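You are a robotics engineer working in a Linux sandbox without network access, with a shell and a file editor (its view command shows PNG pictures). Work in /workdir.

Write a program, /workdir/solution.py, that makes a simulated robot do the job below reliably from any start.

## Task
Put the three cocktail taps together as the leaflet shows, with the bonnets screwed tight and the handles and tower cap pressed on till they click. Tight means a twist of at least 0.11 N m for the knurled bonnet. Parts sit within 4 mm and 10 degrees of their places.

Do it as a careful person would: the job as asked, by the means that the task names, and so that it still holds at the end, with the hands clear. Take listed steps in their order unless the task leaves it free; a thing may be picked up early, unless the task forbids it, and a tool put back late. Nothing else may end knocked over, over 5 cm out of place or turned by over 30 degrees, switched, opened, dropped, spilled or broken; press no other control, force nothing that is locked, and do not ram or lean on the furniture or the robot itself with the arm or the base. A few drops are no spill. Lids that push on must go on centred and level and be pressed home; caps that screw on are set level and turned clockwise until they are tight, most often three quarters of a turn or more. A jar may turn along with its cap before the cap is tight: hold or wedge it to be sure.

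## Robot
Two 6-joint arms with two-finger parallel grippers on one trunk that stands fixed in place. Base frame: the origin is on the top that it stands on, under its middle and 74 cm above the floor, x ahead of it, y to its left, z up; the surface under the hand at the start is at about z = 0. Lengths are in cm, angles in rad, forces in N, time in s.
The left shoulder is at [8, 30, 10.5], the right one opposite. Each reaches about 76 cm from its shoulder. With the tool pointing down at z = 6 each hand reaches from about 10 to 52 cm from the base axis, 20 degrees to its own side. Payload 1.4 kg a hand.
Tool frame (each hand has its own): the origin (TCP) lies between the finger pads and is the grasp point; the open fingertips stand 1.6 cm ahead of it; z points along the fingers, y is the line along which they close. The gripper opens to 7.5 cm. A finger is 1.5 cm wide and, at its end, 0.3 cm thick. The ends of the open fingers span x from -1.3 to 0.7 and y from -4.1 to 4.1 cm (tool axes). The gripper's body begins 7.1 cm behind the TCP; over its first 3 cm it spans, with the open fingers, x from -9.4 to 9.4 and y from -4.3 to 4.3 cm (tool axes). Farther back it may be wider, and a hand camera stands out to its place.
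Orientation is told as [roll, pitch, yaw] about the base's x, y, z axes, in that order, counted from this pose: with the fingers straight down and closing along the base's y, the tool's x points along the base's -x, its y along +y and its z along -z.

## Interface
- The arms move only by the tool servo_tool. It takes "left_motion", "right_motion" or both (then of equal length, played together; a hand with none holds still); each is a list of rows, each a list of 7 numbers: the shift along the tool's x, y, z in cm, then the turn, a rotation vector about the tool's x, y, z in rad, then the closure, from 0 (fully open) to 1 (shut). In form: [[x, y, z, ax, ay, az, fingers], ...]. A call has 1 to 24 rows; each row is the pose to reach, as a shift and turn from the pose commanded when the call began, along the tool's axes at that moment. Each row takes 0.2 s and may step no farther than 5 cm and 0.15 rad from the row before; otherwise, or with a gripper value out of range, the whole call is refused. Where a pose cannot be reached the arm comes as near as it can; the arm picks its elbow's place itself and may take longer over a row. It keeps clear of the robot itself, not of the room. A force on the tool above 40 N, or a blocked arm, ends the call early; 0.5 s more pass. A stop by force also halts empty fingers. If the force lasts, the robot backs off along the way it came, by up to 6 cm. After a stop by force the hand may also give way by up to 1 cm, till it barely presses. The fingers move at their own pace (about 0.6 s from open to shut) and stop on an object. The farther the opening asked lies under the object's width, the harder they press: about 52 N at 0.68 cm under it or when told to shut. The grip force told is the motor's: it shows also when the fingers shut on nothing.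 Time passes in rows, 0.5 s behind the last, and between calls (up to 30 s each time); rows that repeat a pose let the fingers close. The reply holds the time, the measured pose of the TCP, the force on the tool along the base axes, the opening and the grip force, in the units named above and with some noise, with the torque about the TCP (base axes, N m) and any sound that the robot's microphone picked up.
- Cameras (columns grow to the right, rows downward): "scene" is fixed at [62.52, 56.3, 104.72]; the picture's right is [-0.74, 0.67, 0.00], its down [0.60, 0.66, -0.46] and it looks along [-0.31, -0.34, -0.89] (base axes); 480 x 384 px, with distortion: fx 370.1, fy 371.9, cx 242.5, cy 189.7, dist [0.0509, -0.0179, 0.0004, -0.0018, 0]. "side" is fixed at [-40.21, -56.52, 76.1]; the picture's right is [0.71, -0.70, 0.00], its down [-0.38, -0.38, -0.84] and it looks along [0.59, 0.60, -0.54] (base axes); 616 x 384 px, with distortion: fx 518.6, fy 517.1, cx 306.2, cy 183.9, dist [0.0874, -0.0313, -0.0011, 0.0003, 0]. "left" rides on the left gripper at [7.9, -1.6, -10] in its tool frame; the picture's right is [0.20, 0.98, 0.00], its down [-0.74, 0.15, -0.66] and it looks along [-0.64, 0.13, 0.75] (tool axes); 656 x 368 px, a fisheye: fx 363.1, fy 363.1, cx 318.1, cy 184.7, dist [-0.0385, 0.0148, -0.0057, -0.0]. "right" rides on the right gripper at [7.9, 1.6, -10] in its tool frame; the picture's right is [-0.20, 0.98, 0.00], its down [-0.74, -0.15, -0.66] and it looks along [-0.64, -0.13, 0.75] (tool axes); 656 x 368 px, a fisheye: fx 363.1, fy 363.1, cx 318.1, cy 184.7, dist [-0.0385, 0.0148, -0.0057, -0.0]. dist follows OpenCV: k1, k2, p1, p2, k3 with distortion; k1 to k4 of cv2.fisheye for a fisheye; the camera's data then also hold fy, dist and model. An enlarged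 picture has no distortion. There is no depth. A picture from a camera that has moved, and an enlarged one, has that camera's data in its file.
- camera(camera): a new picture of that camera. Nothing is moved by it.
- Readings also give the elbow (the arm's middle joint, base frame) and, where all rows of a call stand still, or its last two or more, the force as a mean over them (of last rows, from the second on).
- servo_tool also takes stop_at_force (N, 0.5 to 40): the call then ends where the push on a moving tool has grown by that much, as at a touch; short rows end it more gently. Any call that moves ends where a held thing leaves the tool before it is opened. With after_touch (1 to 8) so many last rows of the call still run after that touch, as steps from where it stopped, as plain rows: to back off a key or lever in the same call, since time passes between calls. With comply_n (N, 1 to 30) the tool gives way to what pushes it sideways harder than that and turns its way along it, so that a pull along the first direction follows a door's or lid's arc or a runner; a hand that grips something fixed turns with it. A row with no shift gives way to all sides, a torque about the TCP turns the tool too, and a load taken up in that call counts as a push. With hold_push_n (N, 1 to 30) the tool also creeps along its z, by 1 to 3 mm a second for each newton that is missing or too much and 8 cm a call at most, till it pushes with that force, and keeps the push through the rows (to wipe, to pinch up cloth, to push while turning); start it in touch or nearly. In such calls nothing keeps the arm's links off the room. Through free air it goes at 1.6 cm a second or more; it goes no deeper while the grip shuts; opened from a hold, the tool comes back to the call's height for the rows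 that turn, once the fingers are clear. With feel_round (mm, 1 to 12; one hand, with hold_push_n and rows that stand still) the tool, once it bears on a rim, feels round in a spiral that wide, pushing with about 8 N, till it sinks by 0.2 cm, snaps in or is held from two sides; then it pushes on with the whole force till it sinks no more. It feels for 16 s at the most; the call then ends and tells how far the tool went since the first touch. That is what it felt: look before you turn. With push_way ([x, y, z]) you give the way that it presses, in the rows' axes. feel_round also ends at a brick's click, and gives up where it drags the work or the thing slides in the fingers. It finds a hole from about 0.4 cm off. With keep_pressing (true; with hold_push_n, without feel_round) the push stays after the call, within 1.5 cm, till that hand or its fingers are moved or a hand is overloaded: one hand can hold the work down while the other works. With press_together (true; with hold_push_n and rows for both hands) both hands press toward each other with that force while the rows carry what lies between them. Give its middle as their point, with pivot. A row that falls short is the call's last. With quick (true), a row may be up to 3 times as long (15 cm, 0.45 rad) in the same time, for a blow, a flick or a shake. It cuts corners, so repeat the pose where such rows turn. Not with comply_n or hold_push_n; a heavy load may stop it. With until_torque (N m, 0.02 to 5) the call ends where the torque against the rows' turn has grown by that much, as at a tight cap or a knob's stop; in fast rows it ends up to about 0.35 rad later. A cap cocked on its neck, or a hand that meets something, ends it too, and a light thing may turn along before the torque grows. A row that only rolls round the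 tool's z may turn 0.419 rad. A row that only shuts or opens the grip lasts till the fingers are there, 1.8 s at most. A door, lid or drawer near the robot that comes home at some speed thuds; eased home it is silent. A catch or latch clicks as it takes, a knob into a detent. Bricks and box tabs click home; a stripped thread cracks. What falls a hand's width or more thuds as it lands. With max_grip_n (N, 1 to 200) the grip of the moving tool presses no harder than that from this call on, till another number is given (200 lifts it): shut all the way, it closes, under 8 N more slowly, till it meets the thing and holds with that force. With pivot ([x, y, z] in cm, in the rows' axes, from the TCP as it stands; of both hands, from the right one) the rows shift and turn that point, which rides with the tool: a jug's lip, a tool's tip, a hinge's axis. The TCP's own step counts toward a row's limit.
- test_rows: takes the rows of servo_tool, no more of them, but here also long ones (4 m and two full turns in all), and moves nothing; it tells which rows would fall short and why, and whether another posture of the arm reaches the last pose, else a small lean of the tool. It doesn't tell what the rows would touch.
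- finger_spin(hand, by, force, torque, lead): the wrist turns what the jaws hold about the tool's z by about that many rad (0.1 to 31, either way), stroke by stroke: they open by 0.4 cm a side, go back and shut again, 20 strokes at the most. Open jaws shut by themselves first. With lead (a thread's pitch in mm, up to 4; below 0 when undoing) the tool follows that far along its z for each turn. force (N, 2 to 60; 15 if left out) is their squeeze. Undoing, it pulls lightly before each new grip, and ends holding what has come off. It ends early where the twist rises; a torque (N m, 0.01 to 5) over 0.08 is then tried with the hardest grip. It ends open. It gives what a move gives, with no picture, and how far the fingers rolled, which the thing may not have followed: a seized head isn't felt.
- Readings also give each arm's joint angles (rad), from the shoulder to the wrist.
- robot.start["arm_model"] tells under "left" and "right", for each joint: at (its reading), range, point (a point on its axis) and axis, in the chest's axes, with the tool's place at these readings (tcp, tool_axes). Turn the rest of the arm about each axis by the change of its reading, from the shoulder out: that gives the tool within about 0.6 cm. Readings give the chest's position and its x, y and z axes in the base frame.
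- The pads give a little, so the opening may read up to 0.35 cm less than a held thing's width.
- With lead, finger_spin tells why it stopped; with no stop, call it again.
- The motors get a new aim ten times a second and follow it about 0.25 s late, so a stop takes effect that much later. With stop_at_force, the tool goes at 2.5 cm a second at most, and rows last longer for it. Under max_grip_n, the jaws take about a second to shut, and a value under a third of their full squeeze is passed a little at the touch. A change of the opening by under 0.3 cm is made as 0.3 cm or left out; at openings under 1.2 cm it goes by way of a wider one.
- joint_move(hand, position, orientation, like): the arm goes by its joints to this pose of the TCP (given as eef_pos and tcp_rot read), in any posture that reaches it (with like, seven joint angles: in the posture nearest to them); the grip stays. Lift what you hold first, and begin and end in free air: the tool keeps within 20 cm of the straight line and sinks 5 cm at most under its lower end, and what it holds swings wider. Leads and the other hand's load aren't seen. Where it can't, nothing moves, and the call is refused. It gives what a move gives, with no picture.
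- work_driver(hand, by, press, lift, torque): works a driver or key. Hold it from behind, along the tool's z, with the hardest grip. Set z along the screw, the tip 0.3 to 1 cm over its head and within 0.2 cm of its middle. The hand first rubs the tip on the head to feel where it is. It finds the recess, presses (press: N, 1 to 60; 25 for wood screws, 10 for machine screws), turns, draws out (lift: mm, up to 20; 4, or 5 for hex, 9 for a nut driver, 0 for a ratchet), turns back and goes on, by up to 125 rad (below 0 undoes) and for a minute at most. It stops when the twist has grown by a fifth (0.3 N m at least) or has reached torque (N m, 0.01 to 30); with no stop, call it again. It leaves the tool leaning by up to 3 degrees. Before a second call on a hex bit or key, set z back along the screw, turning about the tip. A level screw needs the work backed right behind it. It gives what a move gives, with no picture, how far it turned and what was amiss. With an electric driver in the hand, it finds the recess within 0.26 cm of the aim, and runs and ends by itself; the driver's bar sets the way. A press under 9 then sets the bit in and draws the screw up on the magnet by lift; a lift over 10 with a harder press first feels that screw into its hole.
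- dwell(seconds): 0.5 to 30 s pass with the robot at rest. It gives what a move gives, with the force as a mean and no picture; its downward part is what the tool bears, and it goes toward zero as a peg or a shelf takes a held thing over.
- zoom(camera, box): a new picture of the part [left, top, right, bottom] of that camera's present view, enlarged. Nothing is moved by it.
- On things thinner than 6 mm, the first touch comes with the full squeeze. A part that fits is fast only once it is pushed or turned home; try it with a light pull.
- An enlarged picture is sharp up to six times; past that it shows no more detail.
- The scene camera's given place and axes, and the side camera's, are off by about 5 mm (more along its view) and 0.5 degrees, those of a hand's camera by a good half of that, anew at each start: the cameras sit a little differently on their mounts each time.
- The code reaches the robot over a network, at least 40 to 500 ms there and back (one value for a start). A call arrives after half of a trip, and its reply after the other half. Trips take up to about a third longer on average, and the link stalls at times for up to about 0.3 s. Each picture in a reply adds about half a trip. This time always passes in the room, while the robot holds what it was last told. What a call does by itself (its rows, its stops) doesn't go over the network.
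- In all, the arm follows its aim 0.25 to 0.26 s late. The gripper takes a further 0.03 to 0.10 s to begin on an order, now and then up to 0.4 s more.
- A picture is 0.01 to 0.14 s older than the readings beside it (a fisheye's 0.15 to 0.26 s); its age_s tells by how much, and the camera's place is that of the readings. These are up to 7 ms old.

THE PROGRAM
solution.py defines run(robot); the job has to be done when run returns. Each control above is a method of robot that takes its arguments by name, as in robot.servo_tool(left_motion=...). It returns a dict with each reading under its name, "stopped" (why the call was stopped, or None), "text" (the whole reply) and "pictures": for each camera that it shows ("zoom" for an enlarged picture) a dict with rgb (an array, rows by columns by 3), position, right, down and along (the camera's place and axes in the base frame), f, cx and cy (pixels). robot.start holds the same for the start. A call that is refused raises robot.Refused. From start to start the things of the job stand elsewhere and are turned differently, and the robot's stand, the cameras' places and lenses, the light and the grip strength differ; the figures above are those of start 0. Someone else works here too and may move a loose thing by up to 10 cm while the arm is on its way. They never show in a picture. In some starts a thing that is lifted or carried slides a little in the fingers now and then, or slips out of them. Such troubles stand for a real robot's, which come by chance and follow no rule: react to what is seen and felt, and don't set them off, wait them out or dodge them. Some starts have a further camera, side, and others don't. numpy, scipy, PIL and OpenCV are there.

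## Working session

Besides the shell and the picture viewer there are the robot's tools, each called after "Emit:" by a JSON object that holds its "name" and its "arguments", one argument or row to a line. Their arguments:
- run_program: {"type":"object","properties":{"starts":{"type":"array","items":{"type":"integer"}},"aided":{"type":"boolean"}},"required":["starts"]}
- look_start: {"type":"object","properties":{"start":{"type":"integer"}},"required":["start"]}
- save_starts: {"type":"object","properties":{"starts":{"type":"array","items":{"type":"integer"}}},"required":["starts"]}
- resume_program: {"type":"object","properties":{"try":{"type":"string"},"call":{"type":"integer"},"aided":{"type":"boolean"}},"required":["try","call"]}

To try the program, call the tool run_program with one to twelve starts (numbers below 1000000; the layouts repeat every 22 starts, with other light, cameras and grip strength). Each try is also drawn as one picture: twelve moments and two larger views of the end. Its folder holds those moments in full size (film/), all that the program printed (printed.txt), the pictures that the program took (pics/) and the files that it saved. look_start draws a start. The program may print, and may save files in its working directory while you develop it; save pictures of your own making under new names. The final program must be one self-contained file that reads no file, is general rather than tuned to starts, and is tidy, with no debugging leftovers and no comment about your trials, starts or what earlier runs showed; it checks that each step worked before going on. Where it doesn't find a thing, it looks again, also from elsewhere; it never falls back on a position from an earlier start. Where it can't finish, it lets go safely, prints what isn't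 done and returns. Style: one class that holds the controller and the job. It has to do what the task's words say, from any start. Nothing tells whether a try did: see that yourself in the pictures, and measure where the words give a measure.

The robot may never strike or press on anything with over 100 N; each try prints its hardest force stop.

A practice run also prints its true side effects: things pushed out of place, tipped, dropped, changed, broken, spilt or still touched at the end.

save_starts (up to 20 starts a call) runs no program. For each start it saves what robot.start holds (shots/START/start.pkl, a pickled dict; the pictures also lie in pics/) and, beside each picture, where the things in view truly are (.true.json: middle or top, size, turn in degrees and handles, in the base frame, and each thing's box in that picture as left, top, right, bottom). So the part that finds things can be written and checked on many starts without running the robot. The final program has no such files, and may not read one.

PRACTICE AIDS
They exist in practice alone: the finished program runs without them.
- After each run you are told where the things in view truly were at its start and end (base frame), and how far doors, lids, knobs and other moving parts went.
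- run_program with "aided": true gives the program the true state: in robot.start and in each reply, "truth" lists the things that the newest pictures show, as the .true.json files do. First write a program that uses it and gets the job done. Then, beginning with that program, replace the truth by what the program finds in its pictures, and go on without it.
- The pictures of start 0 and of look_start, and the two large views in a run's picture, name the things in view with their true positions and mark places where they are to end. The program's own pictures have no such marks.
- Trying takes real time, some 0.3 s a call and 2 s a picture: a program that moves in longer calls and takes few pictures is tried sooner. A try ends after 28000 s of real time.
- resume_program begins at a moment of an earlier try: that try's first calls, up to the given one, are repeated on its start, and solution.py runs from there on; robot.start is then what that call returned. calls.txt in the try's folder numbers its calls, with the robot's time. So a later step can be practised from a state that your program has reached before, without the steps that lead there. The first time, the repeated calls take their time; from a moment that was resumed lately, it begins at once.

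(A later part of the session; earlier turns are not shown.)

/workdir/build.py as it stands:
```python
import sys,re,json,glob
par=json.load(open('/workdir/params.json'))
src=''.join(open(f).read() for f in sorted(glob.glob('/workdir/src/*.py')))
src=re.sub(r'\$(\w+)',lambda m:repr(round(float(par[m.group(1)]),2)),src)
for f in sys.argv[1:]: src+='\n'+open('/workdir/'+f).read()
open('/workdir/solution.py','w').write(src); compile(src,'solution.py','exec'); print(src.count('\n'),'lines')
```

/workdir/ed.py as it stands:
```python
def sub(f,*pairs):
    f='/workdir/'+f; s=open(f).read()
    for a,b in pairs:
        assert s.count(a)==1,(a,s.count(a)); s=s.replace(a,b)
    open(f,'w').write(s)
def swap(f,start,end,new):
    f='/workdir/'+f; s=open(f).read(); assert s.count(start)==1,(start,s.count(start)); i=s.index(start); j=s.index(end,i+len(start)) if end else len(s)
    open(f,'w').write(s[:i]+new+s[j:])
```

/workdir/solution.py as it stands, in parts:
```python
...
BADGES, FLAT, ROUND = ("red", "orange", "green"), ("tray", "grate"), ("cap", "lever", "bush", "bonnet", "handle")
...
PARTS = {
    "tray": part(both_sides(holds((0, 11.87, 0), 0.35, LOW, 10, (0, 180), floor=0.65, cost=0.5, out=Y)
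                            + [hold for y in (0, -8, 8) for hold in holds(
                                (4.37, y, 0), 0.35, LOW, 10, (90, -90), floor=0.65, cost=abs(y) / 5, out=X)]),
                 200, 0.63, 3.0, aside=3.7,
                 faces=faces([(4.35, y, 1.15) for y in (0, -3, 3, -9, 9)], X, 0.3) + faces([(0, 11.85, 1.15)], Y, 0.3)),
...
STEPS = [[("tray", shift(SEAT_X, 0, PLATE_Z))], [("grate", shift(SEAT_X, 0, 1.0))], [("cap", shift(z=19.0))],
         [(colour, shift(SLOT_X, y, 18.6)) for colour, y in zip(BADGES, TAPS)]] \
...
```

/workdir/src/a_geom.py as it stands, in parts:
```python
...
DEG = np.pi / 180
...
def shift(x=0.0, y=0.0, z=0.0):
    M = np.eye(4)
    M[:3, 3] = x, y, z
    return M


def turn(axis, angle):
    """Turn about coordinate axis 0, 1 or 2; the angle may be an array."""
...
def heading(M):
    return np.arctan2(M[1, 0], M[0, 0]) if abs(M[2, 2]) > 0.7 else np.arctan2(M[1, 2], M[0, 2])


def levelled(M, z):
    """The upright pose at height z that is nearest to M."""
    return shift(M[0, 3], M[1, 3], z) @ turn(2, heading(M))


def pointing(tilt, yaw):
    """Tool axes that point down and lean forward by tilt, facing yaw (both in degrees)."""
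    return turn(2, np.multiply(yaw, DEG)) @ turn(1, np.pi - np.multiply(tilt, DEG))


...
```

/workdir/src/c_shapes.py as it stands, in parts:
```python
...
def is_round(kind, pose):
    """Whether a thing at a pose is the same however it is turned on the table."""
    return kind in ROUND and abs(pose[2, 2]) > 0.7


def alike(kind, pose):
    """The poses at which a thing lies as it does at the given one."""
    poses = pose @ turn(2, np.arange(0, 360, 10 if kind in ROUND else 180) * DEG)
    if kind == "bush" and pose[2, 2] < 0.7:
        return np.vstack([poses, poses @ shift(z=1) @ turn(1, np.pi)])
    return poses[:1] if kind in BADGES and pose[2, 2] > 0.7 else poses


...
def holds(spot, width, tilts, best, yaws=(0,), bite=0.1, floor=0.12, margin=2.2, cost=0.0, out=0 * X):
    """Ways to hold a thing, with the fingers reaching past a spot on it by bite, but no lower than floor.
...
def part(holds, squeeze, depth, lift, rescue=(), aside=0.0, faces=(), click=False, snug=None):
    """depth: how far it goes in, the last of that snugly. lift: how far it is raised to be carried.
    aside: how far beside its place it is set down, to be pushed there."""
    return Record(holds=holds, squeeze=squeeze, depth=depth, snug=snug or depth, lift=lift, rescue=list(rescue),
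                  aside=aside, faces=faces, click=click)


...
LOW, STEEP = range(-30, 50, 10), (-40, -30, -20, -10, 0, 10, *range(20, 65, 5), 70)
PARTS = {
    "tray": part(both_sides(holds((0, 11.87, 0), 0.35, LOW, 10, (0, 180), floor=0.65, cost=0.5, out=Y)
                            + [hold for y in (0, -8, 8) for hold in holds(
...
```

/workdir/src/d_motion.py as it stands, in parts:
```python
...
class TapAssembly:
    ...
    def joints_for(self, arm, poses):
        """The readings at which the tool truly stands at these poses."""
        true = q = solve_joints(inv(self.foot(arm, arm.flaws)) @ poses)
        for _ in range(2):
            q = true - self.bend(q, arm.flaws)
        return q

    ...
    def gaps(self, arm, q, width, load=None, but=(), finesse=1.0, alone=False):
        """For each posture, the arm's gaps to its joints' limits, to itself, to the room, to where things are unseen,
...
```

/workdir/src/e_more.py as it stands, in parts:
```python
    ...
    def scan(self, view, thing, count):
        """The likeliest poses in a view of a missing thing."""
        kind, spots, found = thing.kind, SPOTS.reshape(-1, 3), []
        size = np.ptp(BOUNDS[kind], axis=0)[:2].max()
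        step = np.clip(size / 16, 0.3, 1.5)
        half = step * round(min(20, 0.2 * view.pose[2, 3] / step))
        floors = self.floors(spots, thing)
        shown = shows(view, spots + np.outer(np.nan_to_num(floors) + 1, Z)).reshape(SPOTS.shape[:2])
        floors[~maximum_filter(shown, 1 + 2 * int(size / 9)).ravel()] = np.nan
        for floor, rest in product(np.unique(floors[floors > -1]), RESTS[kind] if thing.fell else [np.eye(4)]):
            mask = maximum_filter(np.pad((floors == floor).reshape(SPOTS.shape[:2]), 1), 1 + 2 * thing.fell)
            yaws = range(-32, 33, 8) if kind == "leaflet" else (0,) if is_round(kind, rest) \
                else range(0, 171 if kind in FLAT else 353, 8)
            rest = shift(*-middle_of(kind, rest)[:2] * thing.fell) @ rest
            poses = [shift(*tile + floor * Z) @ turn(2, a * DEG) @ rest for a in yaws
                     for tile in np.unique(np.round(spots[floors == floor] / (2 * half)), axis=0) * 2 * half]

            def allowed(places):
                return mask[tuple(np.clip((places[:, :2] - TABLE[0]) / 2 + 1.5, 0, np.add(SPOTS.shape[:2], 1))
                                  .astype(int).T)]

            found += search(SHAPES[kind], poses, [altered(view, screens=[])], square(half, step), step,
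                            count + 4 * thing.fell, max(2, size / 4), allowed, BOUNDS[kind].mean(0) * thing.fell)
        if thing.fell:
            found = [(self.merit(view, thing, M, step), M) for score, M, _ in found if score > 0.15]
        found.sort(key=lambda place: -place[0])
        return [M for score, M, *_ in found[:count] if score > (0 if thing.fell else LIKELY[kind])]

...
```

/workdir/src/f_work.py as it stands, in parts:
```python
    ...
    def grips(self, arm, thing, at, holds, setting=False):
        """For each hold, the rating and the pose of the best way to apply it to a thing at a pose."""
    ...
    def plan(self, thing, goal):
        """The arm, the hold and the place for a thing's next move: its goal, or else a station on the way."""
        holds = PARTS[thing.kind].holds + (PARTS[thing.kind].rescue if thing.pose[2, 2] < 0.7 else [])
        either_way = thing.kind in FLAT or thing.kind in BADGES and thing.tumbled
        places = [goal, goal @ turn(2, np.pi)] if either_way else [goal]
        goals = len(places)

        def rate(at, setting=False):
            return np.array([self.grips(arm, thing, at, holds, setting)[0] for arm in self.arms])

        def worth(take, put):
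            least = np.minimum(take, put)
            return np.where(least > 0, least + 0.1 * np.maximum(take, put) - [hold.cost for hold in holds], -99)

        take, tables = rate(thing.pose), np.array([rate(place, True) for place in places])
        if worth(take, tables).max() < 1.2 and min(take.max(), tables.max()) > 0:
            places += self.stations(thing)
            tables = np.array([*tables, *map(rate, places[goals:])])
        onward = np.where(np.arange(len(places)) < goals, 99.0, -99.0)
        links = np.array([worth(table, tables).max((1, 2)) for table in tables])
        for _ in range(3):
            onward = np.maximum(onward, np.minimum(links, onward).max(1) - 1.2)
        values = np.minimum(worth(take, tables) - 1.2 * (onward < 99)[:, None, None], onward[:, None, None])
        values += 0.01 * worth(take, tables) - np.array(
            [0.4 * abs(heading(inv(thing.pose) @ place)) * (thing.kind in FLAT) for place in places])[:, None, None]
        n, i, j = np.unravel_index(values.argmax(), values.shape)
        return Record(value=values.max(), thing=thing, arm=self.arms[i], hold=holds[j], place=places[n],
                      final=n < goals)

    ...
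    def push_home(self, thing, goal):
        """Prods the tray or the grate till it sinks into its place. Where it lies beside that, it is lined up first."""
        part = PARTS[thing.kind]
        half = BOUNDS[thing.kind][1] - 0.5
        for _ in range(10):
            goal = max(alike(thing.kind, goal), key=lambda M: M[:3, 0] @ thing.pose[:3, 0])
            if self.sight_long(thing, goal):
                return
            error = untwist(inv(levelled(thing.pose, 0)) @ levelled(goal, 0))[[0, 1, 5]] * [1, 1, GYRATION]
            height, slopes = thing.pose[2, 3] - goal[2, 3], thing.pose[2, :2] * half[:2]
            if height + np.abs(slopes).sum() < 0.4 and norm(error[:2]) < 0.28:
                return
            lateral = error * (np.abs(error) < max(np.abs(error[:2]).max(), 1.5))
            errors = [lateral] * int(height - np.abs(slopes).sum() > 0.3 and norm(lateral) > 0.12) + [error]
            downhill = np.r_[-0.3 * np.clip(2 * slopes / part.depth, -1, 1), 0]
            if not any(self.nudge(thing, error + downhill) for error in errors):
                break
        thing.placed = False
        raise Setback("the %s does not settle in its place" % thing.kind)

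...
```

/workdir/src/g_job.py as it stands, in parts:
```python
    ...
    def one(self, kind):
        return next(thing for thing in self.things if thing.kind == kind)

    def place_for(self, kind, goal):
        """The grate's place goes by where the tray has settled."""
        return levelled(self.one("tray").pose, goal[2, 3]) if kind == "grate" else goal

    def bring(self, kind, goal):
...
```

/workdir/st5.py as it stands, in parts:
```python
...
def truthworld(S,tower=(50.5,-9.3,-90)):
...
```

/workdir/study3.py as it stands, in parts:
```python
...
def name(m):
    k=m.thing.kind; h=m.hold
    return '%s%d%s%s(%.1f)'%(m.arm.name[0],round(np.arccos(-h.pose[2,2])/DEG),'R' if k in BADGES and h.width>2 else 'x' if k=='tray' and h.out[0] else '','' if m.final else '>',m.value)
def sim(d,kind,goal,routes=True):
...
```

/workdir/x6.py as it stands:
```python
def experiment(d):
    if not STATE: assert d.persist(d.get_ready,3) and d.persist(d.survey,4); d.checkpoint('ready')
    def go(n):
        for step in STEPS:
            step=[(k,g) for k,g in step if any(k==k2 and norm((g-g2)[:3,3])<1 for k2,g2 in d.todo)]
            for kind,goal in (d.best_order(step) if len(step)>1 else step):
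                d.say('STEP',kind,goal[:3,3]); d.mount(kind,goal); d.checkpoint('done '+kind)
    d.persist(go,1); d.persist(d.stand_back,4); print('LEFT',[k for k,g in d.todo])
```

```bash
cd /workdir && cat study3.py | head -70; cat study.py | head -50
```

```text
from dev import *
import dev
def world(run):
    T=load_class(); d=T.__new__(T); f=min(glob.glob('/workdir/runs/'+run+'/state_*.pkl'),key=lambda f:int(f.split('_')[-1][:-4])); vars(d).update(pickle.load(open(f,'rb')))
    for t in d.things: t.tumbled=getattr(t,'tumbled',False); t.shoves=[]
    for a in d.arms: a.barred=[]; a.read=chain(d.parking(a))[6]; a.drift=np.eye(4)
    d.room=[np.array([[-1.0, 0, 0, -TABLE[1][0]]]), np.array([[0, -1.0, 0, -TABLE[1][1]]])] + moved(d.stand, [cone(4.5, 0, 4.5, 10), rod((0, 0, 7), (-25, 0, 66), 3)] + [S for y in (30, -30) for S in moved(shift(6, y), [cone(4, 0, 6.5, 16), block((-3.6, -10, 0), (3.6, 10, 0.2))])])
    d.reply={'left_width':7.5,'right_width':7.5,'t':0}
    return d
def name(m):
    k=m.thing.kind; h=m.hold
    return '%s%d%s%s(%.1f)'%(m.arm.name[0],round(np.arccos(-h.pose[2,2])/DEG),'R' if k in BADGES and h.width>2 else 'x' if k=='tray' and h.out[0] else '','' if m.final else '>',m.value)
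def sim(d,kind,goal,routes=True):
    out=[]; d.piece=None
    for hop in range(6):
        t0=time.time(); m=d.next_move(kind,goal)
        if m.value<-9: out.append('NONE'); break
        s=name(m); d.piece=t=m.thing; arm=m.arm
        if routes:
            try:
                pose=d.grips(arm,t,t.pose,[m.hold])[1][0]; t.pose=pose@inv(m.hold.pose); arm.width=m.hold.opening
                d.route(arm,d.parking(arm),d.joints_for(arm,shift(z=2)@pose@shift(z=-3)))
                t.grip=inv(m.hold.pose); t.hold=m.hold; arm.held=t
                p2=d.grips(arm,t,m.place,[m.hold],True)[1][0]; L=PARTS[kind].lift
                p=d.route(arm,d.joints_for(arm,shift(z=L)@pose),d.joints_for(arm,shift(z=L)@p2))
                P=d.frames(arm,spaced(p,3))[6]@t.grip; tl=np.arccos(np.clip(P[:,:3,2]@P[-1,:3,2],-1,1).min())/DEG
                if tl>25: s+='~%d'%tl
            except dev.Setback as e: s+='!ROUTE'
            arm.held=None; arm.width=7.5
        if time.time()-t0>12: s+='[%ds]'%(time.time()-t0)
        out.append(s); t.pose=m.place
        if m.final: break
    t=d.piece or next((t for t in d.things if t.kind==kind and not t.done and not t.lost),None)
    if t: t.pose=goal; t.done=t.placed=True
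    if t and kind=='bonnet':
        try: a,h,p=d.choose_stroke(t); out.append('s%s%d'%(a.name[0],len(p)))
        except dev.Setback: out.append('sNONE')
        t.pose=shift(z=-.5)@goal
    if t and PARTS[kind].click:
        p=d.prod(t,d.touches(apply(t.pose,Z*(BOUNDS[kind][1,2]-.5)),-Z,75 if kind=='handle' else 20),0*Z); out.append('p%.1f'%p.value)
    d.piece=None
    return kind[:3]+':'+','.join(out)
if __name__=='__main__':
    for run in sys.argv[1:]:
        d=world(run); row=[]; t0=time.time()
        for step in STEPS:
            for kind,goal in (d.best_order(step) if len(step)>1 else step): row.append(sim(d,kind,goal))
        print(run,round(time.time()-t0),*row,flush=True)
from dev import *
TW=pickle.load(open('towers.pkl','rb'))
def world(S):
    T=load_class(); d=T(Record(start=pickle.load(open(f'shots/{S}/start.pkl','rb')))); d.stand=inv(levelled(TW[S],0))
    th=[t for t in truths(S,d.stand) if t.kind in('tray','grate','cap','bush','bonnet','rack')]; R=th[-1].pose
    for c,y in RACK_ROW.items():
        th+=[Record(kind=c,pose=R@shift(0,y,1.4)),Record(kind='lever',pose=R@shift(-5.2,y,.5)),Record(kind='handle',pose=R@shift(5.2,y,1.4))]
    d.things=[Record(kind='tower',pose=np.eye(4))]+th+[Record(kind='leaflet',pose=shift(14,29,0))]
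    d.room=[np.array([[-1.0,0,0,-TABLE[1][0]]]),np.array([[0,-1.0,0,-TABLE[1][1]]])]+moved(d.stand,[cone(4.5,0,4.5,12),cone(3,0,3,120)]+[s for y in (30,-30) for s in moved(shift(6,y),[cone(5.5,0,5.5,14.5)])])
    return d
def H(spot,point,tilt,yaw): return shift(*spot)@pointing(tilt,yaw)@shift(-point[0],0,-point[1])
def rate(d,arm,t,at,hold,turns,width,lifts):
    poses=at@turn(2,np.arange(turns)*2*np.pi/turns)@hold; return d.freedom(arm,poses,width,[t],lifts).max()
```

```bash
cd /workdir && cat > st6.py <<'EOF'
from st5 import *
for S in map(int,sys.argv[1:]):
    L=S%22; tw=(50.5,-9.3,-90) if L in(9,16) else (39.3,{13:.5,17:.5,2:-9.5,10:-9.5}.get(L,10.5),0)
    try: d=truthworld(S,tw)
    except Exception as e: print(S,'ERR',e); continue
    row=[]
    for step in STEPS[:2]:
        kind,goal=step[0]; t=d.one(kind); t.searches=0; h0=heading(t.pose)
        t.pose=max(alike(kind,t.pose),key=lambda M:M[0,0]); H=PARTS[kind].holds
        take=np.array([d.grips(a,t,t.pose,H)[0] for a in d.arms]); w=[]
        for g in (goal,goal@turn(2,np.pi)):
            put=np.array([d.grips(a,t,g,H,True)[0] for a in d.arms]); least=np.minimum(take,put)
            w.append(np.where(least>0,least+.1*np.maximum(take,put)-[h.cost for h in H],-99).max())
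        m=d.plan(t,goal); row.append('%s yaw %d same %.1f rev %.1f -> %s to %d'%(kind,heading(t.pose)/DEG,*w,name(m),heading(m.place)/DEG))
        t.pose=goal; t.done=t.placed=True
    print(S,L,' | '.join(row),flush=True)
EOF
OMP_NUM_THREADS=1 python3 st6.py 228 232 241 0 1 2 3 4 5 6 7 8 10 11 12 13 14 15 17 18 19 20 21 9 16
```

```text
228 8 tray yaw 5 same 0.1 rev 2.7 -> l10x(1.5) to 180 | grate yaw 8 same 1.9 rev 1.3 -> l40(1.9) to 0
232 12 tray yaw -13 same 0.2 rev 2.7 -> l10x(1.5) to 180 | grate yaw -3 same 1.6 rev 1.2 -> l30(1.6) to 0
241 21 tray yaw 5 same 0.9 rev 2.7 -> l10x(1.5) to 180 | grate yaw -7 same 1.8 rev 1.1 -> l40(1.8) to 0
0 0 tray yaw -6 same 0.2 rev 2.7 -> l10x(1.5) to 180 | grate yaw -3 same 1.8 rev 1.2 -> l40(1.8) to 0
1 1 tray yaw -2 same 2.3 rev 2.7 -> l10x(2.3) to 0 | grate yaw -13 same 1.9 rev -99.0 -> l40(1.8) to 0
2 2 tray yaw -34 same 2.7 rev 2.7 -> l10x(2.5) to 0 | grate yaw -3 same 1.9 rev -99.0 -> l40(1.9) to 0
3 3 tray yaw -11 same 0.1 rev 2.7 -> l10x(1.5) to 180 | grate yaw 8 same 1.9 rev 1.1 -> l40(1.9) to 0
4 4 tray yaw -4 same 0.2 rev 2.7 -> l10x(1.5) to 180 | grate yaw 8 same 1.9 rev 1.1 -> l40(1.9) to 0
5 5 tray yaw 17 same 2.6 rev 2.7 -> l10x(2.6) to 0 | grate yaw 0 same 1.8 rev 1.2 -> l40(1.8) to 0
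6 6 tray yaw -17 same -0.7 rev 2.7 -> l10x(1.6) to 180 | grate yaw -7 same 1.9 rev 1.1 -> l40(1.9) to 0
7 7 tray yaw -1 same 2.2 rev 2.7 -> l20x(2.2) to 0 | grate yaw -2 same 1.9 rev 1.1 -> l40(1.9) to 0
8 8 tray yaw 5 same 0.1 rev 2.7 -> l10x(1.5) to 180 | grate yaw 8 same 1.9 rev 1.3 -> l40(1.9) to 0
10 10 tray yaw -23 same 2.7 rev 2.6 -> l10x(2.5) to 0 | grate yaw 6 same 1.9 rev -99.0 -> l40(1.9) to 0
11 11 tray yaw 11 same 2.6 rev 2.7 -> l10x(2.6) to 0 | grate yaw 1 same 1.7 rev 1.2 -> l30(1.7) to 0
12 12 tray yaw -13 same 0.2 rev 2.7 -> l10x(1.5) to 180 | grate yaw -3 same 1.6 rev 1.2 -> l30(1.6) to 0
13 13 tray yaw -13 same 1.7 rev 2.7 -> l40(1.6) to 0 | grate yaw -3 same 1.9 rev -99.0 -> l40(1.9) to 0
14 14 tray yaw 1 same 2.3 rev 2.7 -> l10x(2.3) to 0 | grate yaw 1 same 1.9 rev 1.1 -> l40(1.9) to 0
15 15 tray yaw -1 same 0.2 rev 2.7 -> l10x(1.4) to 180 | grate yaw -11 same 1.9 rev 1.1 -> l40(1.8) to 0
17 17 tray yaw 17 same 1.7 rev 2.7 -> l20(1.6) to 0 | grate yaw -2 same 1.9 rev -99.0 -> l40(1.9) to 0
18 18 tray yaw 13 same 2.3 rev 2.7 -> l0x(2.3) to 0 | grate yaw 20 same 1.9 rev 1.1 -> l40(1.8) to 0
19 19 tray yaw -11 same 0.0 rev 2.7 -> l10x(1.5) to 180 | grate yaw -9 same 1.9 rev 1.1 -> l40(1.8) to 0
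20 20 tray yaw 0 same 0.2 rev 2.7 -> l10x(1.4) to 180 | grate yaw -1 same 1.9 rev 1.1 -> l40(1.9) to 0
21 21 tray yaw 5 same 0.9 rev 2.7 -> l10x(1.5) to 180 | grate yaw -7 same 1.8 rev 1.1 -> l40(1.8) to 0
9 9 tray yaw 2 same -99.0 rev -99.0 -> l30(-100.0) to 0 | grate yaw 17 same -99.0 rev -99.0 -> l30(-100.1) to 0
16 16 tray yaw 25 same -99.0 rev -99.0 -> l30(-100.2) to 0 | grate yaw -15 same -99.0 rev -99.0 -> l30(-100.1) to 0
```

```bash
cd /workdir && cat > e1.py <<'EOF'
from ed import sub, swap
sub('src/e_more.py',("""            yaws = range(-32, 33, 8) if kind == "leaflet" else (0,) if is_round(kind, rest) \\
                else range(0, 171 if kind in FLAT else 353, 8)
""","""            most = 32 if kind == "leaflet" else 0 if is_round(kind, rest) else 88 if kind in FLAT else 176
"""),("poses = [shift(*tile + floor * Z) @ turn(2, a * DEG) @ rest for a in yaws\n","poses = [shift(*tile + floor * Z) @ turn(2, a * DEG) @ rest for a in range(-most, most + 1, 8)\n"))
sub('src/f_work.py',("""        either_way = thing.kind in FLAT or thing.kind in BADGES and thing.tumbled
        places = [goal, goal @ turn(2, np.pi)] if either_way else [goal]
""","""        places = [goal, goal @ turn(2, np.pi)] if thing.tumbled and thing.kind not in ROUND else [goal]
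"""))
sub('src/g_job.py',("""        return levelled(self.one("tray").pose, goal[2, 3]) if kind == "grate" else goal
""","""        return facing(levelled(self.one("tray").pose, goal[2, 3]), goal) if kind == "grate" else goal
"""))
sub('src/f_work.py',("goal = max(alike(thing.kind, goal), key=lambda M: M[:3, 0] @ thing.pose[:3, 0])","goal = facing(goal, thing.pose)"))
sub('src/a_geom.py',('''def pointing(tilt, yaw):''','''def facing(M, other):
    """A pose, or that pose turned half round, whichever faces more as another does."""
    return M @ turn(2, np.pi * (M[:3, 0] @ other[:3, 0] < 0))


def pointing(tilt, yaw):'''))
EOF
python3 e1.py && python3 build.py && grep -n "stocked rack" src/e_more.py | head; cat > st6.py <<'EOF'
from st5 import *
for S in map(int,sys.argv[1:]):
    L=S%22; tw=(50.5,-9.3,-90) if L in(9,16) else (39.3,{13:.5,17:.5,2:-9.5,10:-9.5}.get(L,10.5),0)
    d=truthworld(S,tw); row=[]; B=inv(d.stand)
    for step in STEPS[:2]:
        kind,goal=step[0]; t=d.one(kind); t.pose=facing(t.pose,goal); m=d.plan(t,goal); p=B@m.place
        row.append('(%.0f %.0f %d)->(%.0f %.0f %d) '%(*(B@t.pose)[:2,3],heading(t.pose)/DEG,*p[:2,3],heading(m.place)/DEG)+sim(d,kind,goal))
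    print(S,L,' | '.join(row),flush=True)
EOF
OMP_NUM_THREADS=1 python3 st6.py 0 1 2 3 4 5 6 7 8 10 11 12 13 14 15 17 18 19 20 21
```

```text
2286 lines
164:                    if thing.kind == "stocked rack":
0 0 (21 39 -6)->(22 48 180) tra:l0x>(0.3),l10x(1.4)[15s] | (37 38 -3)->(27 10 0) gra:l40(1.8)[40s]
1 1 (25 42 -2)->(27 10 0) tra:l10x(2.3)~64[51s] | (43 40 -13)->(27 10 0) gra:l40(1.8)[43s]
2 2 (21 14 -34)->(27 -10 0) tra:l10x(2.5) | (38 21 -3)->(27 -10 0) gra:l40(1.9)
3 3 (24 42 -11)->(22 48 180) tra:l10x>(0.3),l10x(1.4) | (40 43 8)->(27 10 0) gra:l40(1.9)[32s]
4 4 (23 39 -4)->(22 48 0) tra:l10x>(0.3),l10x>(0.3),l10x>(0.3),l10x>(0.3),l10x>(0.3),l10x>(0.3) | (38 44 8)->(27 10 0) gra:l40(1.9)~33[32s]
5 5 (23 41 17)->(27 10 0) tra:l10x(2.6) | (38 38 0)->(27 10 0) gra:l40(1.8)[22s]
6 6 (22 43 -17)->(22 48 180) tra:l20x>(0.4),l10x(1.4) | (37 42 -7)->(27 10 0) gra:l40(1.9)[28s]
7 7 (27 45 -1)->(27 10 0) tra:l20x(2.2)~51[34s] | (38 40 -2)->(27 10 0) gra:l40(1.9)[32s]
8 8 (21 39 5)->(27 10 0) tra:l10x(0.1) | (34 43 8)->(27 10 0) gra:l40(1.9)[38s]
10 10 (20 12 -23)->(27 -10 0) tra:l10x(2.5) | (38 22 6)->(27 -10 0) gra:l40(1.9)
11 11 (25 40 11)->(27 10 0) tra:l10x(2.6) | (38 38 1)->(27 10 0) gra:l30(1.7)[15s]
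12 12 (23 39 -13)->(22 48 180) tra:l0x>(0.3),l10x(1.4)~47[37s] | (38 38 -3)->(27 10 0) gra:l30(1.6)[25s]
13 13 (23 32 -13)->(27 0 0) tra:l40(1.6) | (37 29 -3)->(27 0 0) gra:l40(1.9)
14 14 (23 43 1)->(27 10 0) tra:l10x(2.3)~46[36s] | (37 43 1)->(27 10 0) gra:l40(1.9)[29s]
Still running in the background as job /tmp/bash_jobs.1000/40ebc5826b71 (pid 16714).
```

```bash
cd /workdir && kill -- -$(cat /tmp/bash_jobs.1000/40ebc5826b71/pid); cat > st7.py <<'EOF'
from st5 import *
for S in map(int,sys.argv[1:]):
    L=S%22; tw=(50.5,-9.3,-90) if L in(9,16) else (39.3,{13:.5,17:.5,2:-9.5,10:-9.5}.get(L,10.5),0)
    d=truthworld(S,tw); row=[]; B=inv(d.stand)
    kind,goal=STEPS[0][0]; t=d.one(kind); t.pose=facing(t.pose,goal); a=d.arms[0]
    sets={y:holds((-4.37,y,0),.35,range(-40,65,5),10,(90,-90),floor=.65,out=-X) for y in (-8,-6,-4,-2,0,2,4,6,8)}
    sets.update({'e%d'%k:holds((0,k*11.87,0),.35,range(-40,65,5),10,(0,180),floor=.65,out=k*Y) for k in(1,-1)})
    sets['far']=holds((4.37,0,0),.35,range(-40,65,5),10,(90,-90),floor=.65,out=X)
    for y,H in sets.items():
        take=d.grips(a,t,t.pose,H)[0]; put=d.grips(a,t,goal,H,True)[0]; least=np.minimum(take,put); w=np.where(least>0,least+.1*np.maximum(take,put)-[h.cost for h in H],-9); j=w.argmax(); z=H[j].pose[:3,2]
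        row.append('%s:%.1f(%d)'%(y,w.max(),np.arctan2(z[1]+z[0],-z[2])/DEG) if w.max()>-9 else '%s:-'%y)
    print(S,'(%.0f %.0f %d)'%(*(B@t.pose)[:2,3],heading(t.pose)/DEG),*row,flush=True)
EOF
OMP_NUM_THREADS=1 python3 st7.py 0 3 4 6 8 12 15 19 20 21 1 13 17
```

```text
0 (21 39 -6) -8:- -6:- -4:- -2:- 0:- 2:1.3(-35) 4:1.5(-29) 6:1.8(-19) 8:1.8(-9) e1:1.8(25) e-1:- far:-
3 (24 42 -11) -8:- -6:- -4:- -2:- 0:- 2:- 4:1.3(-24) 6:1.3(-15) 8:1.7(-9) e1:1.8(25) e-1:- far:-
4 (23 39 -4) -8:1.8(-9) -6:1.1(4) -4:- -2:- 0:- 2:1.3(-35) 4:1.5(-29) 6:1.8(-19) 8:1.8(-9) e1:1.8(25) e-1:- far:-
6 (22 43 -17) -8:- -6:- -4:- -2:- 0:- 2:- 4:- 6:1.1(-15) 8:1.0(-4) e1:1.8(25) e-1:- far:-
8 (21 39 5) -8:- -6:- -4:- -2:- 0:- 2:1.3(-35) 4:1.5(-29) 6:1.8(-19) 8:1.7(-9) e1:1.8(25) e-1:- far:-
12 (23 39 -13) -8:- -6:- -4:- -2:- 0:- 2:1.0(-35) 4:1.5(-29) 6:1.8(-19) 8:1.8(-9) e1:1.8(25) e-1:- far:-
15 (22 41 -1) -8:- -6:- -4:- -2:- 0:- 2:1.1(-35) 4:1.4(-24) 6:1.7(-19) 8:1.8(-9) e1:1.8(25) e-1:- far:-
19 (20 42 -11) -8:- -6:- -4:- -2:- 0:- 2:- 4:0.8(-24) 6:1.2(-15) 8:1.6(-9) e1:1.8(25) e-1:- far:-
20 (22 41 0) -8:- -6:- -4:- -2:- 0:- 2:1.1(-35) 4:1.4(-24) 6:1.7(-19) 8:1.8(-9) e1:1.8(25) e-1:- far:-
21 (22 43 5) -8:1.8(4) -6:1.1(15) -4:- -2:- 0:1.6(4) 2:1.6(15) 4:1.3(24) 6:1.2(-15) 8:1.3(-9) e1:1.8(25) e-1:- far:-
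1 (25 42 -2) -8:2.7(-9) -6:2.7(-9) -4:2.6(0) -2:2.5(4) 0:2.3(9) 2:2.3(15) 4:1.7(29) 6:1.2(-15) 8:1.6(-9) e1:1.8(25) e-1:- far:-
13 (23 32 -13) -8:- -6:- -4:- -2:- 0:- 2:- 4:- 6:- 8:- e1:2.3(35) e-1:- far:-
17 (22 32 17) -8:2.6(-9) -6:2.7(-20) -4:2.9(-9) -2:2.3(4) 0:- 2:- 4:- 6:- 8:- e1:- e-1:2.2(35) far:-
```

```bash
cd /workdir && cat > st7.py <<'EOF'
from st5 import *
np.set_printoptions(precision=1,suppress=True,linewidth=200)
for S in map(int,sys.argv[1:]):
    L=S%22; tw=(50.5,-9.3,-90) if L in(9,16) else (39.3,{13:.5,17:.5,2:-9.5,10:-9.5}.get(L,10.5),0)
    d=truthworld(S,tw); row=[]; B=inv(d.stand)
    kind,goal=STEPS[0][0]; t=d.one(kind); t.pose=facing(t.pose,goal); a=d.arms[0]
    T=list(range(-45,60,5)); print(S,np.array(T,float))
    for yaw in (0,180):
        H=holds((0,11.87,0),.35,T,10,(yaw,),floor=.65,out=Y)
        print(yaw,'take',d.grips(a,t,t.pose,H)[0]); print(yaw,'put ',d.grips(a,t,goal,H,True)[0])
EOF
OMP_NUM_THREADS=1 python3 st7.py 0 6 19 21
```

```text
0 [-45. -40. -35. -30. -25. -20. -15. -10.  -5.   0.   5.  10.  15.  20.  25.  30.  35.  40.  45.  50.  55.]
0 take [-9.  -9.  -5.7  2.   3.   3.5  3.5  3.5  3.4  3.4  3.4  3.4  3.4  3.4  3.4  3.4  3.3  3.3  3.1  1.8 -0.5]
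0 put  [-9.  -9.  -9.  -9.  -1.1 -0.  -0.  -0.  -0.  -0.  -0.  -0.  -0.  -0.   1.9 -0.5 -2.8 -4.5 -5.5 -5.8 -5. ]
180 take [-14.1  -3.1   2.6   3.3   3.3   3.3   3.3   3.3   3.3   3.3  -2.4  -9.   -9.   -9.   -9.   -9.   -9.   -9.   -9.   -9.   -9. ]
180 put  [-9. -9. -9. -9. -9. -9. -9. -9. -9. -9. -9. -9. -9. -9. -9. -9. -9. -9. -9. -9. -9.]
6 [-45. -40. -35. -30. -25. -20. -15. -10.  -5.   0.   5.  10.  15.  20.  25.  30.  35.  40.  45.  50.  55.]
0 take [ -9.   -9.  -10.1  -5.4  -2.7   2.5   3.4   3.4   3.4   3.4   3.4   3.4   3.4   3.4   3.4   3.4   3.3   2.8   2.2   1.6  -0.5]
0 put  [-9.  -9.  -9.  -9.  -1.1 -0.  -0.  -0.  -0.  -0.  -0.  -0.  -0.  -0.   1.9 -0.5 -2.8 -4.5 -5.5 -5.8 -5. ]
180 take [-14.1  -3.1  -0.2   1.4   1.9   2.4   3.    3.3   3.3   3.3   3.3   3.3   3.3  -9.   -9.   -9.   -9.   -9.   -9.   -9.   -9. ]
180 put  [-9. -9. -9. -9. -9. -9. -9. -9. -9. -9. -9. -9. -9. -9. -9. -9. -9. -9. -9. -9. -9.]
19 [-45. -40. -35. -30. -25. -20. -15. -10.  -5.   0.   5.  10.  15.  20.  25.  30.  35.  40.  45.  50.  55.]
0 take [-9.  -9.   1.3  2.3  3.2  3.4  3.4  3.4  3.4  3.4  3.4  3.4  3.4  3.4  3.4  3.3  3.3  3.3  3.1  1.8 -0.5]
0 put  [-9.  -9.  -9.  -9.  -1.1 -0.  -0.  -0.  -0.  -0.  -0.  -0.  -0.  -0.   1.9 -0.5 -2.8 -4.5 -5.5 -5.8 -5. ]
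180 take [-14.1  -3.1   2.6   3.3   3.3   3.3   3.3   3.3   3.3   3.3   3.3   3.3  -1.   -9.   -9.   -9.   -9.   -9.   -9.   -9.   -9. ]
180 put  [-9. -9. -9. -9. -9. -9. -9. -9. -9. -9. -9. -9. -9. -9. -9. -9. -9. -9. -9. -9. -9.]
21 [-45. -40. -35. -30. -25. -20. -15. -10.  -5.   0.   5.  10.  15.  20.  25.  30.  35.  40.  45.  50.  55.]
0 take [-9.  -9.  -9.  -3.5  3.5  3.5  3.5  3.5  3.4  3.4  3.4  3.4  3.4  3.4  3.4  3.4  3.4  3.3  3.1  1.8 -0.5]
0 put  [-9.  -9.  -9.  -9.  -1.1 -0.  -0.  -0.  -0.  -0.  -0.  -0.  -0.  -0.   1.9 -0.5 -2.8 -4.5 -5.5 -5.8 -5. ]
180 take [-14.1  -3.1   2.6   3.2   3.2   3.3   3.3   3.3   3.3  -9.   -9.   -9.   -9.   -9.   -9.   -9.   -9.   -9.   -9.   -9.   -9. ]
180 put  [-9. -9. -9. -9. -9. -9. -9. -9. -9. -9. -9. -9. -9. -9. -9. -9. -9. -9. -9. -9. -9.]
```

```bash
cd /workdir && cat > st7.py <<'EOF'
from st5 import *
np.set_printoptions(precision=2,suppress=True,linewidth=200)
d=truthworld(0,(39.3,10.5,0)); kind,goal=STEPS[0][0]; t=d.one(kind); a=d.arms[0]; part=PARTS[kind]
for tilt in (-10,0,10,20,23,25,27,30):
    h=holds((0,11.87,0),.35,(tilt,),10,(0,),floor=.65,out=Y)[0]
    P=goal@shift(*(part.aside*h.out+part.depth*Z))@h.pose
    q=d.joints_for(a,np.array([shift(z=u)@P@shift(z=-b) for u,b in [(0,0),(3,0),(2,3)]]))
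    print(tilt,q[0],d.gaps(a,q,h.opening,but=[t],finesse=12,alone=True).T[:,:5].ravel())
EOF
OMP_NUM_THREADS=1 python3 st7.py; grep -n -A22 "STEP tray" runs/045_start21/log.txt | cut -c1-190 | head -40; grep -l "fetch tray left tilt 40\|fetch tray left tilt 20.0 w 0.35 \[0. 1\|fetch tray.*\[ *-\?0\. *-\?1\." runs/*/log.txt
```

```text
-10 [-0.14  0.18  1.78  1.34  0.02 -0.13] [24.89 10.86  7.65 94.5   1.72 24.85  9.31  7.2  94.5   0.96 25.34  8.52  7.34 94.5   0.27]
0 [-0.15  0.01  1.93  1.19  0.   -0.15] [21.95 10.91  5.99 94.5   0.69 21.92 10.97  5.53 94.5   0.46 21.89  9.94  5.22 94.5   0.27]
10 [-0.17 -0.16  2.07  1.05 -0.03 -0.17] [18.9   7.61  4.58 94.5   1.57 18.86  8.68  4.11 94.5   0.27 18.32  9.06  3.37 94.5   0.27]
20 [-0.2  -0.35  2.21  0.92 -0.07 -0.19] [15.76  3.76  3.44 94.5   0.79 15.72  5.22  2.97 94.5   0.27 14.7   4.55  1.82 94.5   0.99]
23 [-0.21 -0.4   2.26  0.88 -0.08 -0.2 ] [14.82  2.84  3.15 94.5   0.69 14.78  3.96  2.69 94.5   0.69 13.61  3.34  1.41 94.5   1.52]
25 [-0.22 -0.44  2.29  0.85 -0.09 -0.2 ] [14.19  2.32  2.98 94.5   0.98 14.15  3.17  2.51 94.5   0.98 12.89  2.39  1.16 94.5   1.87]
27 [-0.23 -0.48  2.32  0.83 -0.1  -0.2 ] [13.57  1.83  2.82 94.5   1.27 13.53  2.43  2.36 94.5   1.27 12.18  1.31  0.93 94.5   1.99]
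30 [-0.24 -0.54  2.36  0.79 -0.12 -0.21] [12.65  1.16  2.61 94.5   1.71 12.61  1.44  2.15 94.5   1.51 11.13 -0.25  0.62 94.5   1.97]
110:[123 198s] STEP tray [-12.1   0.    0.6]
111-[123 198s] fetch tray left tilt 10.0 w 0.35 [1. 0. 0.]
112-[127 210s] INSPECT tray left sure match 0.8 paint 0.0 share 0.74 own 0.18 n 194 at [-17.67  33.04  -0.17] 4.78 tilt 0.5
113-[130 216s] approach off mm [-0.5  0.1  0.4] deg [-0.2  0.1  0. ] F [0.1, -0.4, 0.3] T [0.01, 0.03, 0.04] w 2.51 0.1
114-[132 220s] lifted off mm [0. 0. 0.] deg [ 0. -0.  0.] F [0.4, 0.0, -2.9] T [0.01, -0.11, -0.05] w 0.28 51.4
115-[132 220s] carry tray 75 127 top 22.79 tilt 35.4 cpu 23.6
116-[133 244s]    > {} ['stopped in row 7 (left hand): the held thing left the tool; the commanded pose is now the measured one']
117-[133 244s] SETBACK the tray slipped out of the fingers true [23.9, 39.9, 1.1] [0.0, 2.2] -109.0 0
118-[133 244s] checkpoint setback 288
119-[135 248s] FIND tray
120-[138 253s] SCAN 138 left tray 3
121-[139 253s] INSPECT tray left sure match 0.77 paint 0.0 share 0.91 own 0.5 n 218 at [-15.96  29.45  -0.58] 160.48 tilt 7.03
122-[141 259s] INSPECT tray left sure match 0.76 paint 0.0 share 0.95 own 0.59 n 325 at [-15.51  29.63  -0.36] 160.56 tilt 1.01
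123-[141 259s] FOUND tray 13 [23.69 40.77  0.82] tilt 1.01 true [23.9, 39.9, 1.1] [0.0, 2.2] -109.0 0
124-[141 259s] fetch tray left tilt 10.0 w 0.35 [-1. -0. -0.]
125-[144 264s] INSPECT tray left sure match 0.61 paint 0.0 share 0.8 own 0.24 n 205 at [-16.38  30.66  -0.35] 161.05 tilt 1.47
126-[150 274s] approach off mm [-0.6 -0.4  1. ] deg [-0.   0.2  0. ] F [1.1, 0.6, 8.3] T [-0.03, 0.14, 0.01] w 2.51 0.3
127-[152 278s] lifted off mm [0. 0. 0.] deg [-0. -0.  0.] F [-0.4, 0.2, -3.8] T [-0.13, -0.04, 0.02] w 0.28 50.7
128-[152 278s] carry tray 66 106 top 7.78 tilt 1.85 cpu 12.1
129-[155 298s] sight_place match 0.8 104 moved mm [-0.2 -3.1  0.7] deg [-0.2  0.2 -0.1]
130-[158 303s] approach off mm [0.3 0.2 0.3] deg [ 0.1  0.3 -0.2] F [-1.1, -0.9, -2.2] T [0.18, 0.11, 0.02] w 0.28 51.0
131-[159 305s]   low off mm [ 1.  -2.2 -0.1] deg [-0.5 -0.2 -0.1] F [-0.5, 0.6, 0.0] T [-0.01, 0.05, 0.0] w 0.28 51.0
132-[159 305s]         true [23.6, 3.7, 2.4] [1.3, 3.6] 90.0 0
runs/031_start4/log.txt
runs/037_start79/log.txt
runs/043_start60/log.txt
runs/044_start82/log.txt
runs/044_start97/log.txt
runs/045_start123/log.txt
runs/045_start20/log.txt
runs/045_start21/log.txt
runs/046_start104/log.txt
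runs/046_start119/log.txt
```

```bash
cd /workdir && cp old/src_048/*.py src/ && cat > e1.py <<'EOF'
from ed import sub, swap
sub('src/f_work.py',("[0.4 * abs(heading(inv(thing.pose) @ place))","[0.6 * abs(heading(inv(thing.pose) @ place))"))
sub('src/c_shapes.py',("holds((0, 11.87, 0), 0.35, LOW, 10, (0, 180)","holds((0, 11.87, 0), 0.35, (*LOW, 23, 25, 27), 10, (0, 180)"))
EOF
python3 e1.py && python3 build.py && cat > st6.py <<'EOF'
from st5 import *
for S in map(int,sys.argv[1:]):
    L=S%22; tw=(50.5,-9.3,-90) if L in(9,16) else (39.3,{13:.5,17:.5,2:-9.5,10:-9.5}.get(L,10.5),0)
    d=truthworld(S,tw); row=[]; B=inv(d.stand)
    for step in STEPS[:1]:
        kind,goal=step[0]; t=d.one(kind); t.pose=max(alike(kind,t.pose),key=lambda M:M[0,0]); m=d.plan(t,goal); p=B@m.place
        row.append('(%.0f %.0f %d)->(%.0f %.0f %d) '%(*(B@t.pose)[:2,3],heading(t.pose)/DEG,*p[:2,3],heading(m.place)/DEG)+sim(d,kind,goal))
    print(S,L,' | '.join(row),flush=True)
EOF
OMP_NUM_THREADS=1 python3 st6.py 0 1 2 3 4 5 6 7 8 10 11 12 13 14 15 17 18 19 20 21; for r in 037_start79 045_start123 031_start4; do grep -A40 "STEP tray" runs/$r/log.txt | grep -B100 "done tray" | cut -c1-170 | grep -v "checkpoint\|sight_place\|INSPECT" | head -24; done
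```

```text
2283 lines
0 0 (21 39 -6)->(27 10 0) tra:l25(1.3)
1 1 (25 42 -2)->(27 10 0) tra:l10x(2.3)~64[39s]
2 2 (21 14 -34)->(27 -10 0) tra:l10x(2.3)
3 3 (24 42 -11)->(27 10 0) tra:l25(1.2)
4 4 (23 39 -4)->(27 10 0) tra:l25(1.3)
5 5 (23 41 17)->(27 10 0) tra:l10x(2.5)
6 6 (22 43 -17)->(27 10 0) tra:l25(1.1)
7 7 (27 45 -1)->(27 10 0) tra:l20x(2.2)~51[33s]
8 8 (21 39 5)->(27 10 0) tra:l25(1.3)
10 10 (20 12 -23)->(27 -10 0) tra:l10x(2.5)
11 11 (25 40 11)->(27 10 0) tra:l10x(2.6)
12 12 (23 39 -13)->(27 10 0) tra:l25(1.2)
13 13 (23 32 -13)->(27 0 0) tra:l40(1.6)
14 14 (23 43 1)->(27 10 0) tra:l10x(2.3)~46[40s]
15 15 (22 41 -1)->(27 10 0) tra:l25(1.3)
17 17 (22 32 17)->(27 0 0) tra:l20(1.5)
18 18 (23 43 13)->(27 10 0) tra:l0x(2.2)
19 19 (20 42 -11)->(27 10 0) tra:l25(1.2)
20 20 (22 41 0)->(27 10 0) tra:l25(1.3)
21 21 (22 43 5)->(27 10 0) tra:l25(1.3)
[108 180s] STEP tray [-12.1   0.    0.6]
[108 180s] fetch tray left tilt 40.0 w 0.35 [-0. -1. -0.]
[117 196s] approach off mm [-0.1  0.9 -0.5] deg [0.1 0.2 0.4] F [0.1, -2.1, -0.3] T [0.0, 0.02, -0.02] w 2.54 0.0
[119 200s] lifted off mm [0. 0. 0.] deg [ 0. -0. -0.] F [0.4, 0.2, -3.0] T [0.24, -0.12, -0.02] w 0.25 59.9
[119 200s] carry tray 88 96 top 6.54 tilt 1.27 cpu 1.3
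[124 210s] approach off mm [-0.  -0.7  0.2] deg [-0.1 -0.2  0.2] F [-0.5, 1.2, -0.2] T [0.28, 0.06, 0.01] w 0.25 59.7
[125 212s]    > {'stop_at_force': 8} ['stopped in row 5 (left hand): FORCE']
[125 212s]   low off mm [ 4.7 -3.2  3.5] deg [-1.  -1.1  0.3] F [0.5, -1.3, 2.6] T [0.15, 0.08, 0.02] w 0.25 60.0
[125 212s]         true [27.6, 3.8, 2.5] [1.3, 3.8] -89.0 1
[125 212s] release off mm [ 4.7 -3.2  1. ] deg [-1.  -1.1  0.3] F [0.5, -1.3, 2.6] T [0.15, 0.08, 0.02] w 0.25 60.0
[125 212s]     true [27.6, 3.8, 2.5] [1.3, 3.8] -89.0 1
[131 220s] sight_long match 0.86 285 moved mm [ 6.2 -3.2  4.9] deg [-1.1  0.5 -0.4]
[131 220s] SEEN tray False [-11.49   3.35   1.09] up [0.49 1.14] yaw 179.61 true [27.6, 3.8, 2.4] [1.3, 3.5] -90.0 0
[131 220s] nudge [0.55 3.13 0.05]
[131 220s]   prod left [-10.8   16.23   2.27] z [ 0.15 -0.5  -0.85]
[136 234s] approach off mm [-0.1 -0.9 -1.3] deg [-0.3 -0.2 -0.3] F [-1.1, -0.1, 0.6] T [0.0, 0.06, -0.03] w 0.0 45.9
[140 242s] nudged [-0.02 -3.13  0.06] 0.0
[144 248s] sight_long match 0.86 288 moved mm [-1.  -1.3  2.8] deg [-0.  -3.8  0.7]
[144 248s] SEEN tray False [-11.51   0.1    0.88] up [-3.78  0.02] yaw -179.66 true [27.6, 0.5, 2.1] [0.6, 3.5] -90.0 5
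[144 248s] nudge [ 0.87  0.09 -0.04]
[144 248s]   prod right [-14.81  -0.28   2.11] z [ 0.14  0.56 -0.81]
[152 276s] approach off mm [ 0.4 -1.  -0.7] deg [-0.2  0.1 -0.4] F [0.9, 2.6, 0.4] T [0.03, 0.02, -0.02] w 0.0 43.3
[156 283s] nudged [-0.87 -0.01 -0.06] 0.0
[160 290s] sight_long match 0.86 201 moved mm [ 0.5 -1.3  1.3] deg [-0.   0.5 -0.5]
[144 310s] STEP tray [-12.1   0.    0.6]
[144 310s] fetch tray left tilt 40.0 w 0.35 [-0. -1. -0.]
[153 330s] approach off mm [-0.4  0.2 -0.6] deg [-0.1 -0.1  0.1] F [1.5, 0.7, 2.3] T [-0.04, 0.06, 0.02] w 2.59 0.1
[155 335s] lifted off mm [0. 0. 0.] deg [-0. -0. -0.] F [-0.5, -0.7, -3.5] T [0.25, -0.1, -0.01] w 0.25 59.8
[155 335s] carry tray 89 97 top 7.44 tilt 1.34 cpu 1.0
[161 349s] approach off mm [ 0.1 -0.   0.3] deg [-0.   0.   0.1] F [0.6, -0.4, -1.6] T [0.3, 0.02, -0.04] w 0.25 59.9
[162 351s]    > {'stop_at_force': 8} ['stopped in row 5 (left hand): FORCE']
[162 351s]   low off mm [ 1.5 -1.7  2.6] deg [-0.4 -0.8 -0. ] F [0.3, 0.1, -0.1] T [0.11, 0.13, -0.02] w 0.25 60.6
[162 351s]         true [27.3, 3.9, 2.4] [1.3, 3.5] -90.0 0
[162 351s] release off mm [ 1.5 -1.7  0.1] deg [-0.4 -0.8 -0. ] F [0.3, 0.1, -0.1] T [0.11, 0.13, -0.02] w 0.25 60.6
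[162 351s]     true [27.3, 3.9, 2.4] [1.3, 3.5] -90.0 0
[168 363s] sight_long match 0.75 327 moved mm [-0.2 -6.1  7.3] deg [-0.   1.4 -1.2]
[168 363s] SEEN tray False [-12.16   3.09   1.33] up [ 1.36 -0.01] yaw 178.78 true [27.3, 3.6, 2.1] [0.6, 3.6] -90.0 2
[168 363s] nudge [-0.23 -0.    0.15]
[168 363s]   prod right [-17.55   0.78   2.94] z [ 0.5   0.3  -0.81]
[175 391s] approach off mm [-0.3  1.1  0.6] deg [-0.4 -0.1  0.2] F [0.3, -0.2, 0.3] T [-0.06, -0.02, 0.0] w 0.0 41.2
[179 398s] nudged True [ 0.25 -0.01 -0.01] 0.86
[183 404s] sight_long match 0.86 283 moved mm [ 0.5 -0.3  3.8] deg [1.6 0.9 0.3]
[183 404s] SEEN tray False [-11.89   3.1    0.98] up [ 0.86 -1.57] yaw 179.91 true [27.3, 3.6, 2.1] [0.6, 3.6] -90.0 2
[183 404s] nudge [0.14 3.4  0.01]
[183 404s]   prod left [-11.46  16.18   2.72] z [ 0.38 -0.36 -0.85]
[189 426s] approach off mm [-1.4 -0.6  0.4] deg [-0.3  0.   0.2] F [0.3, -0.4, 1.9] T [-0.01, 0.05, 0.0] w 0.0 46.0
[193 436s] nudged True [-0.01 -3.4  -0.09] -0.0
[197 443s] sight_long match 0.85 280 moved mm [-3.5  4.8  3.1] deg [-0.2  0.8  0. ]
```

```bash
cd /workdir && sed 's/for step in STEPS:/for step in STEPS[:2]:/' x6.py > x11.py && python3 build.py devrun.py x11.py
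```

```text
2436 lines
```

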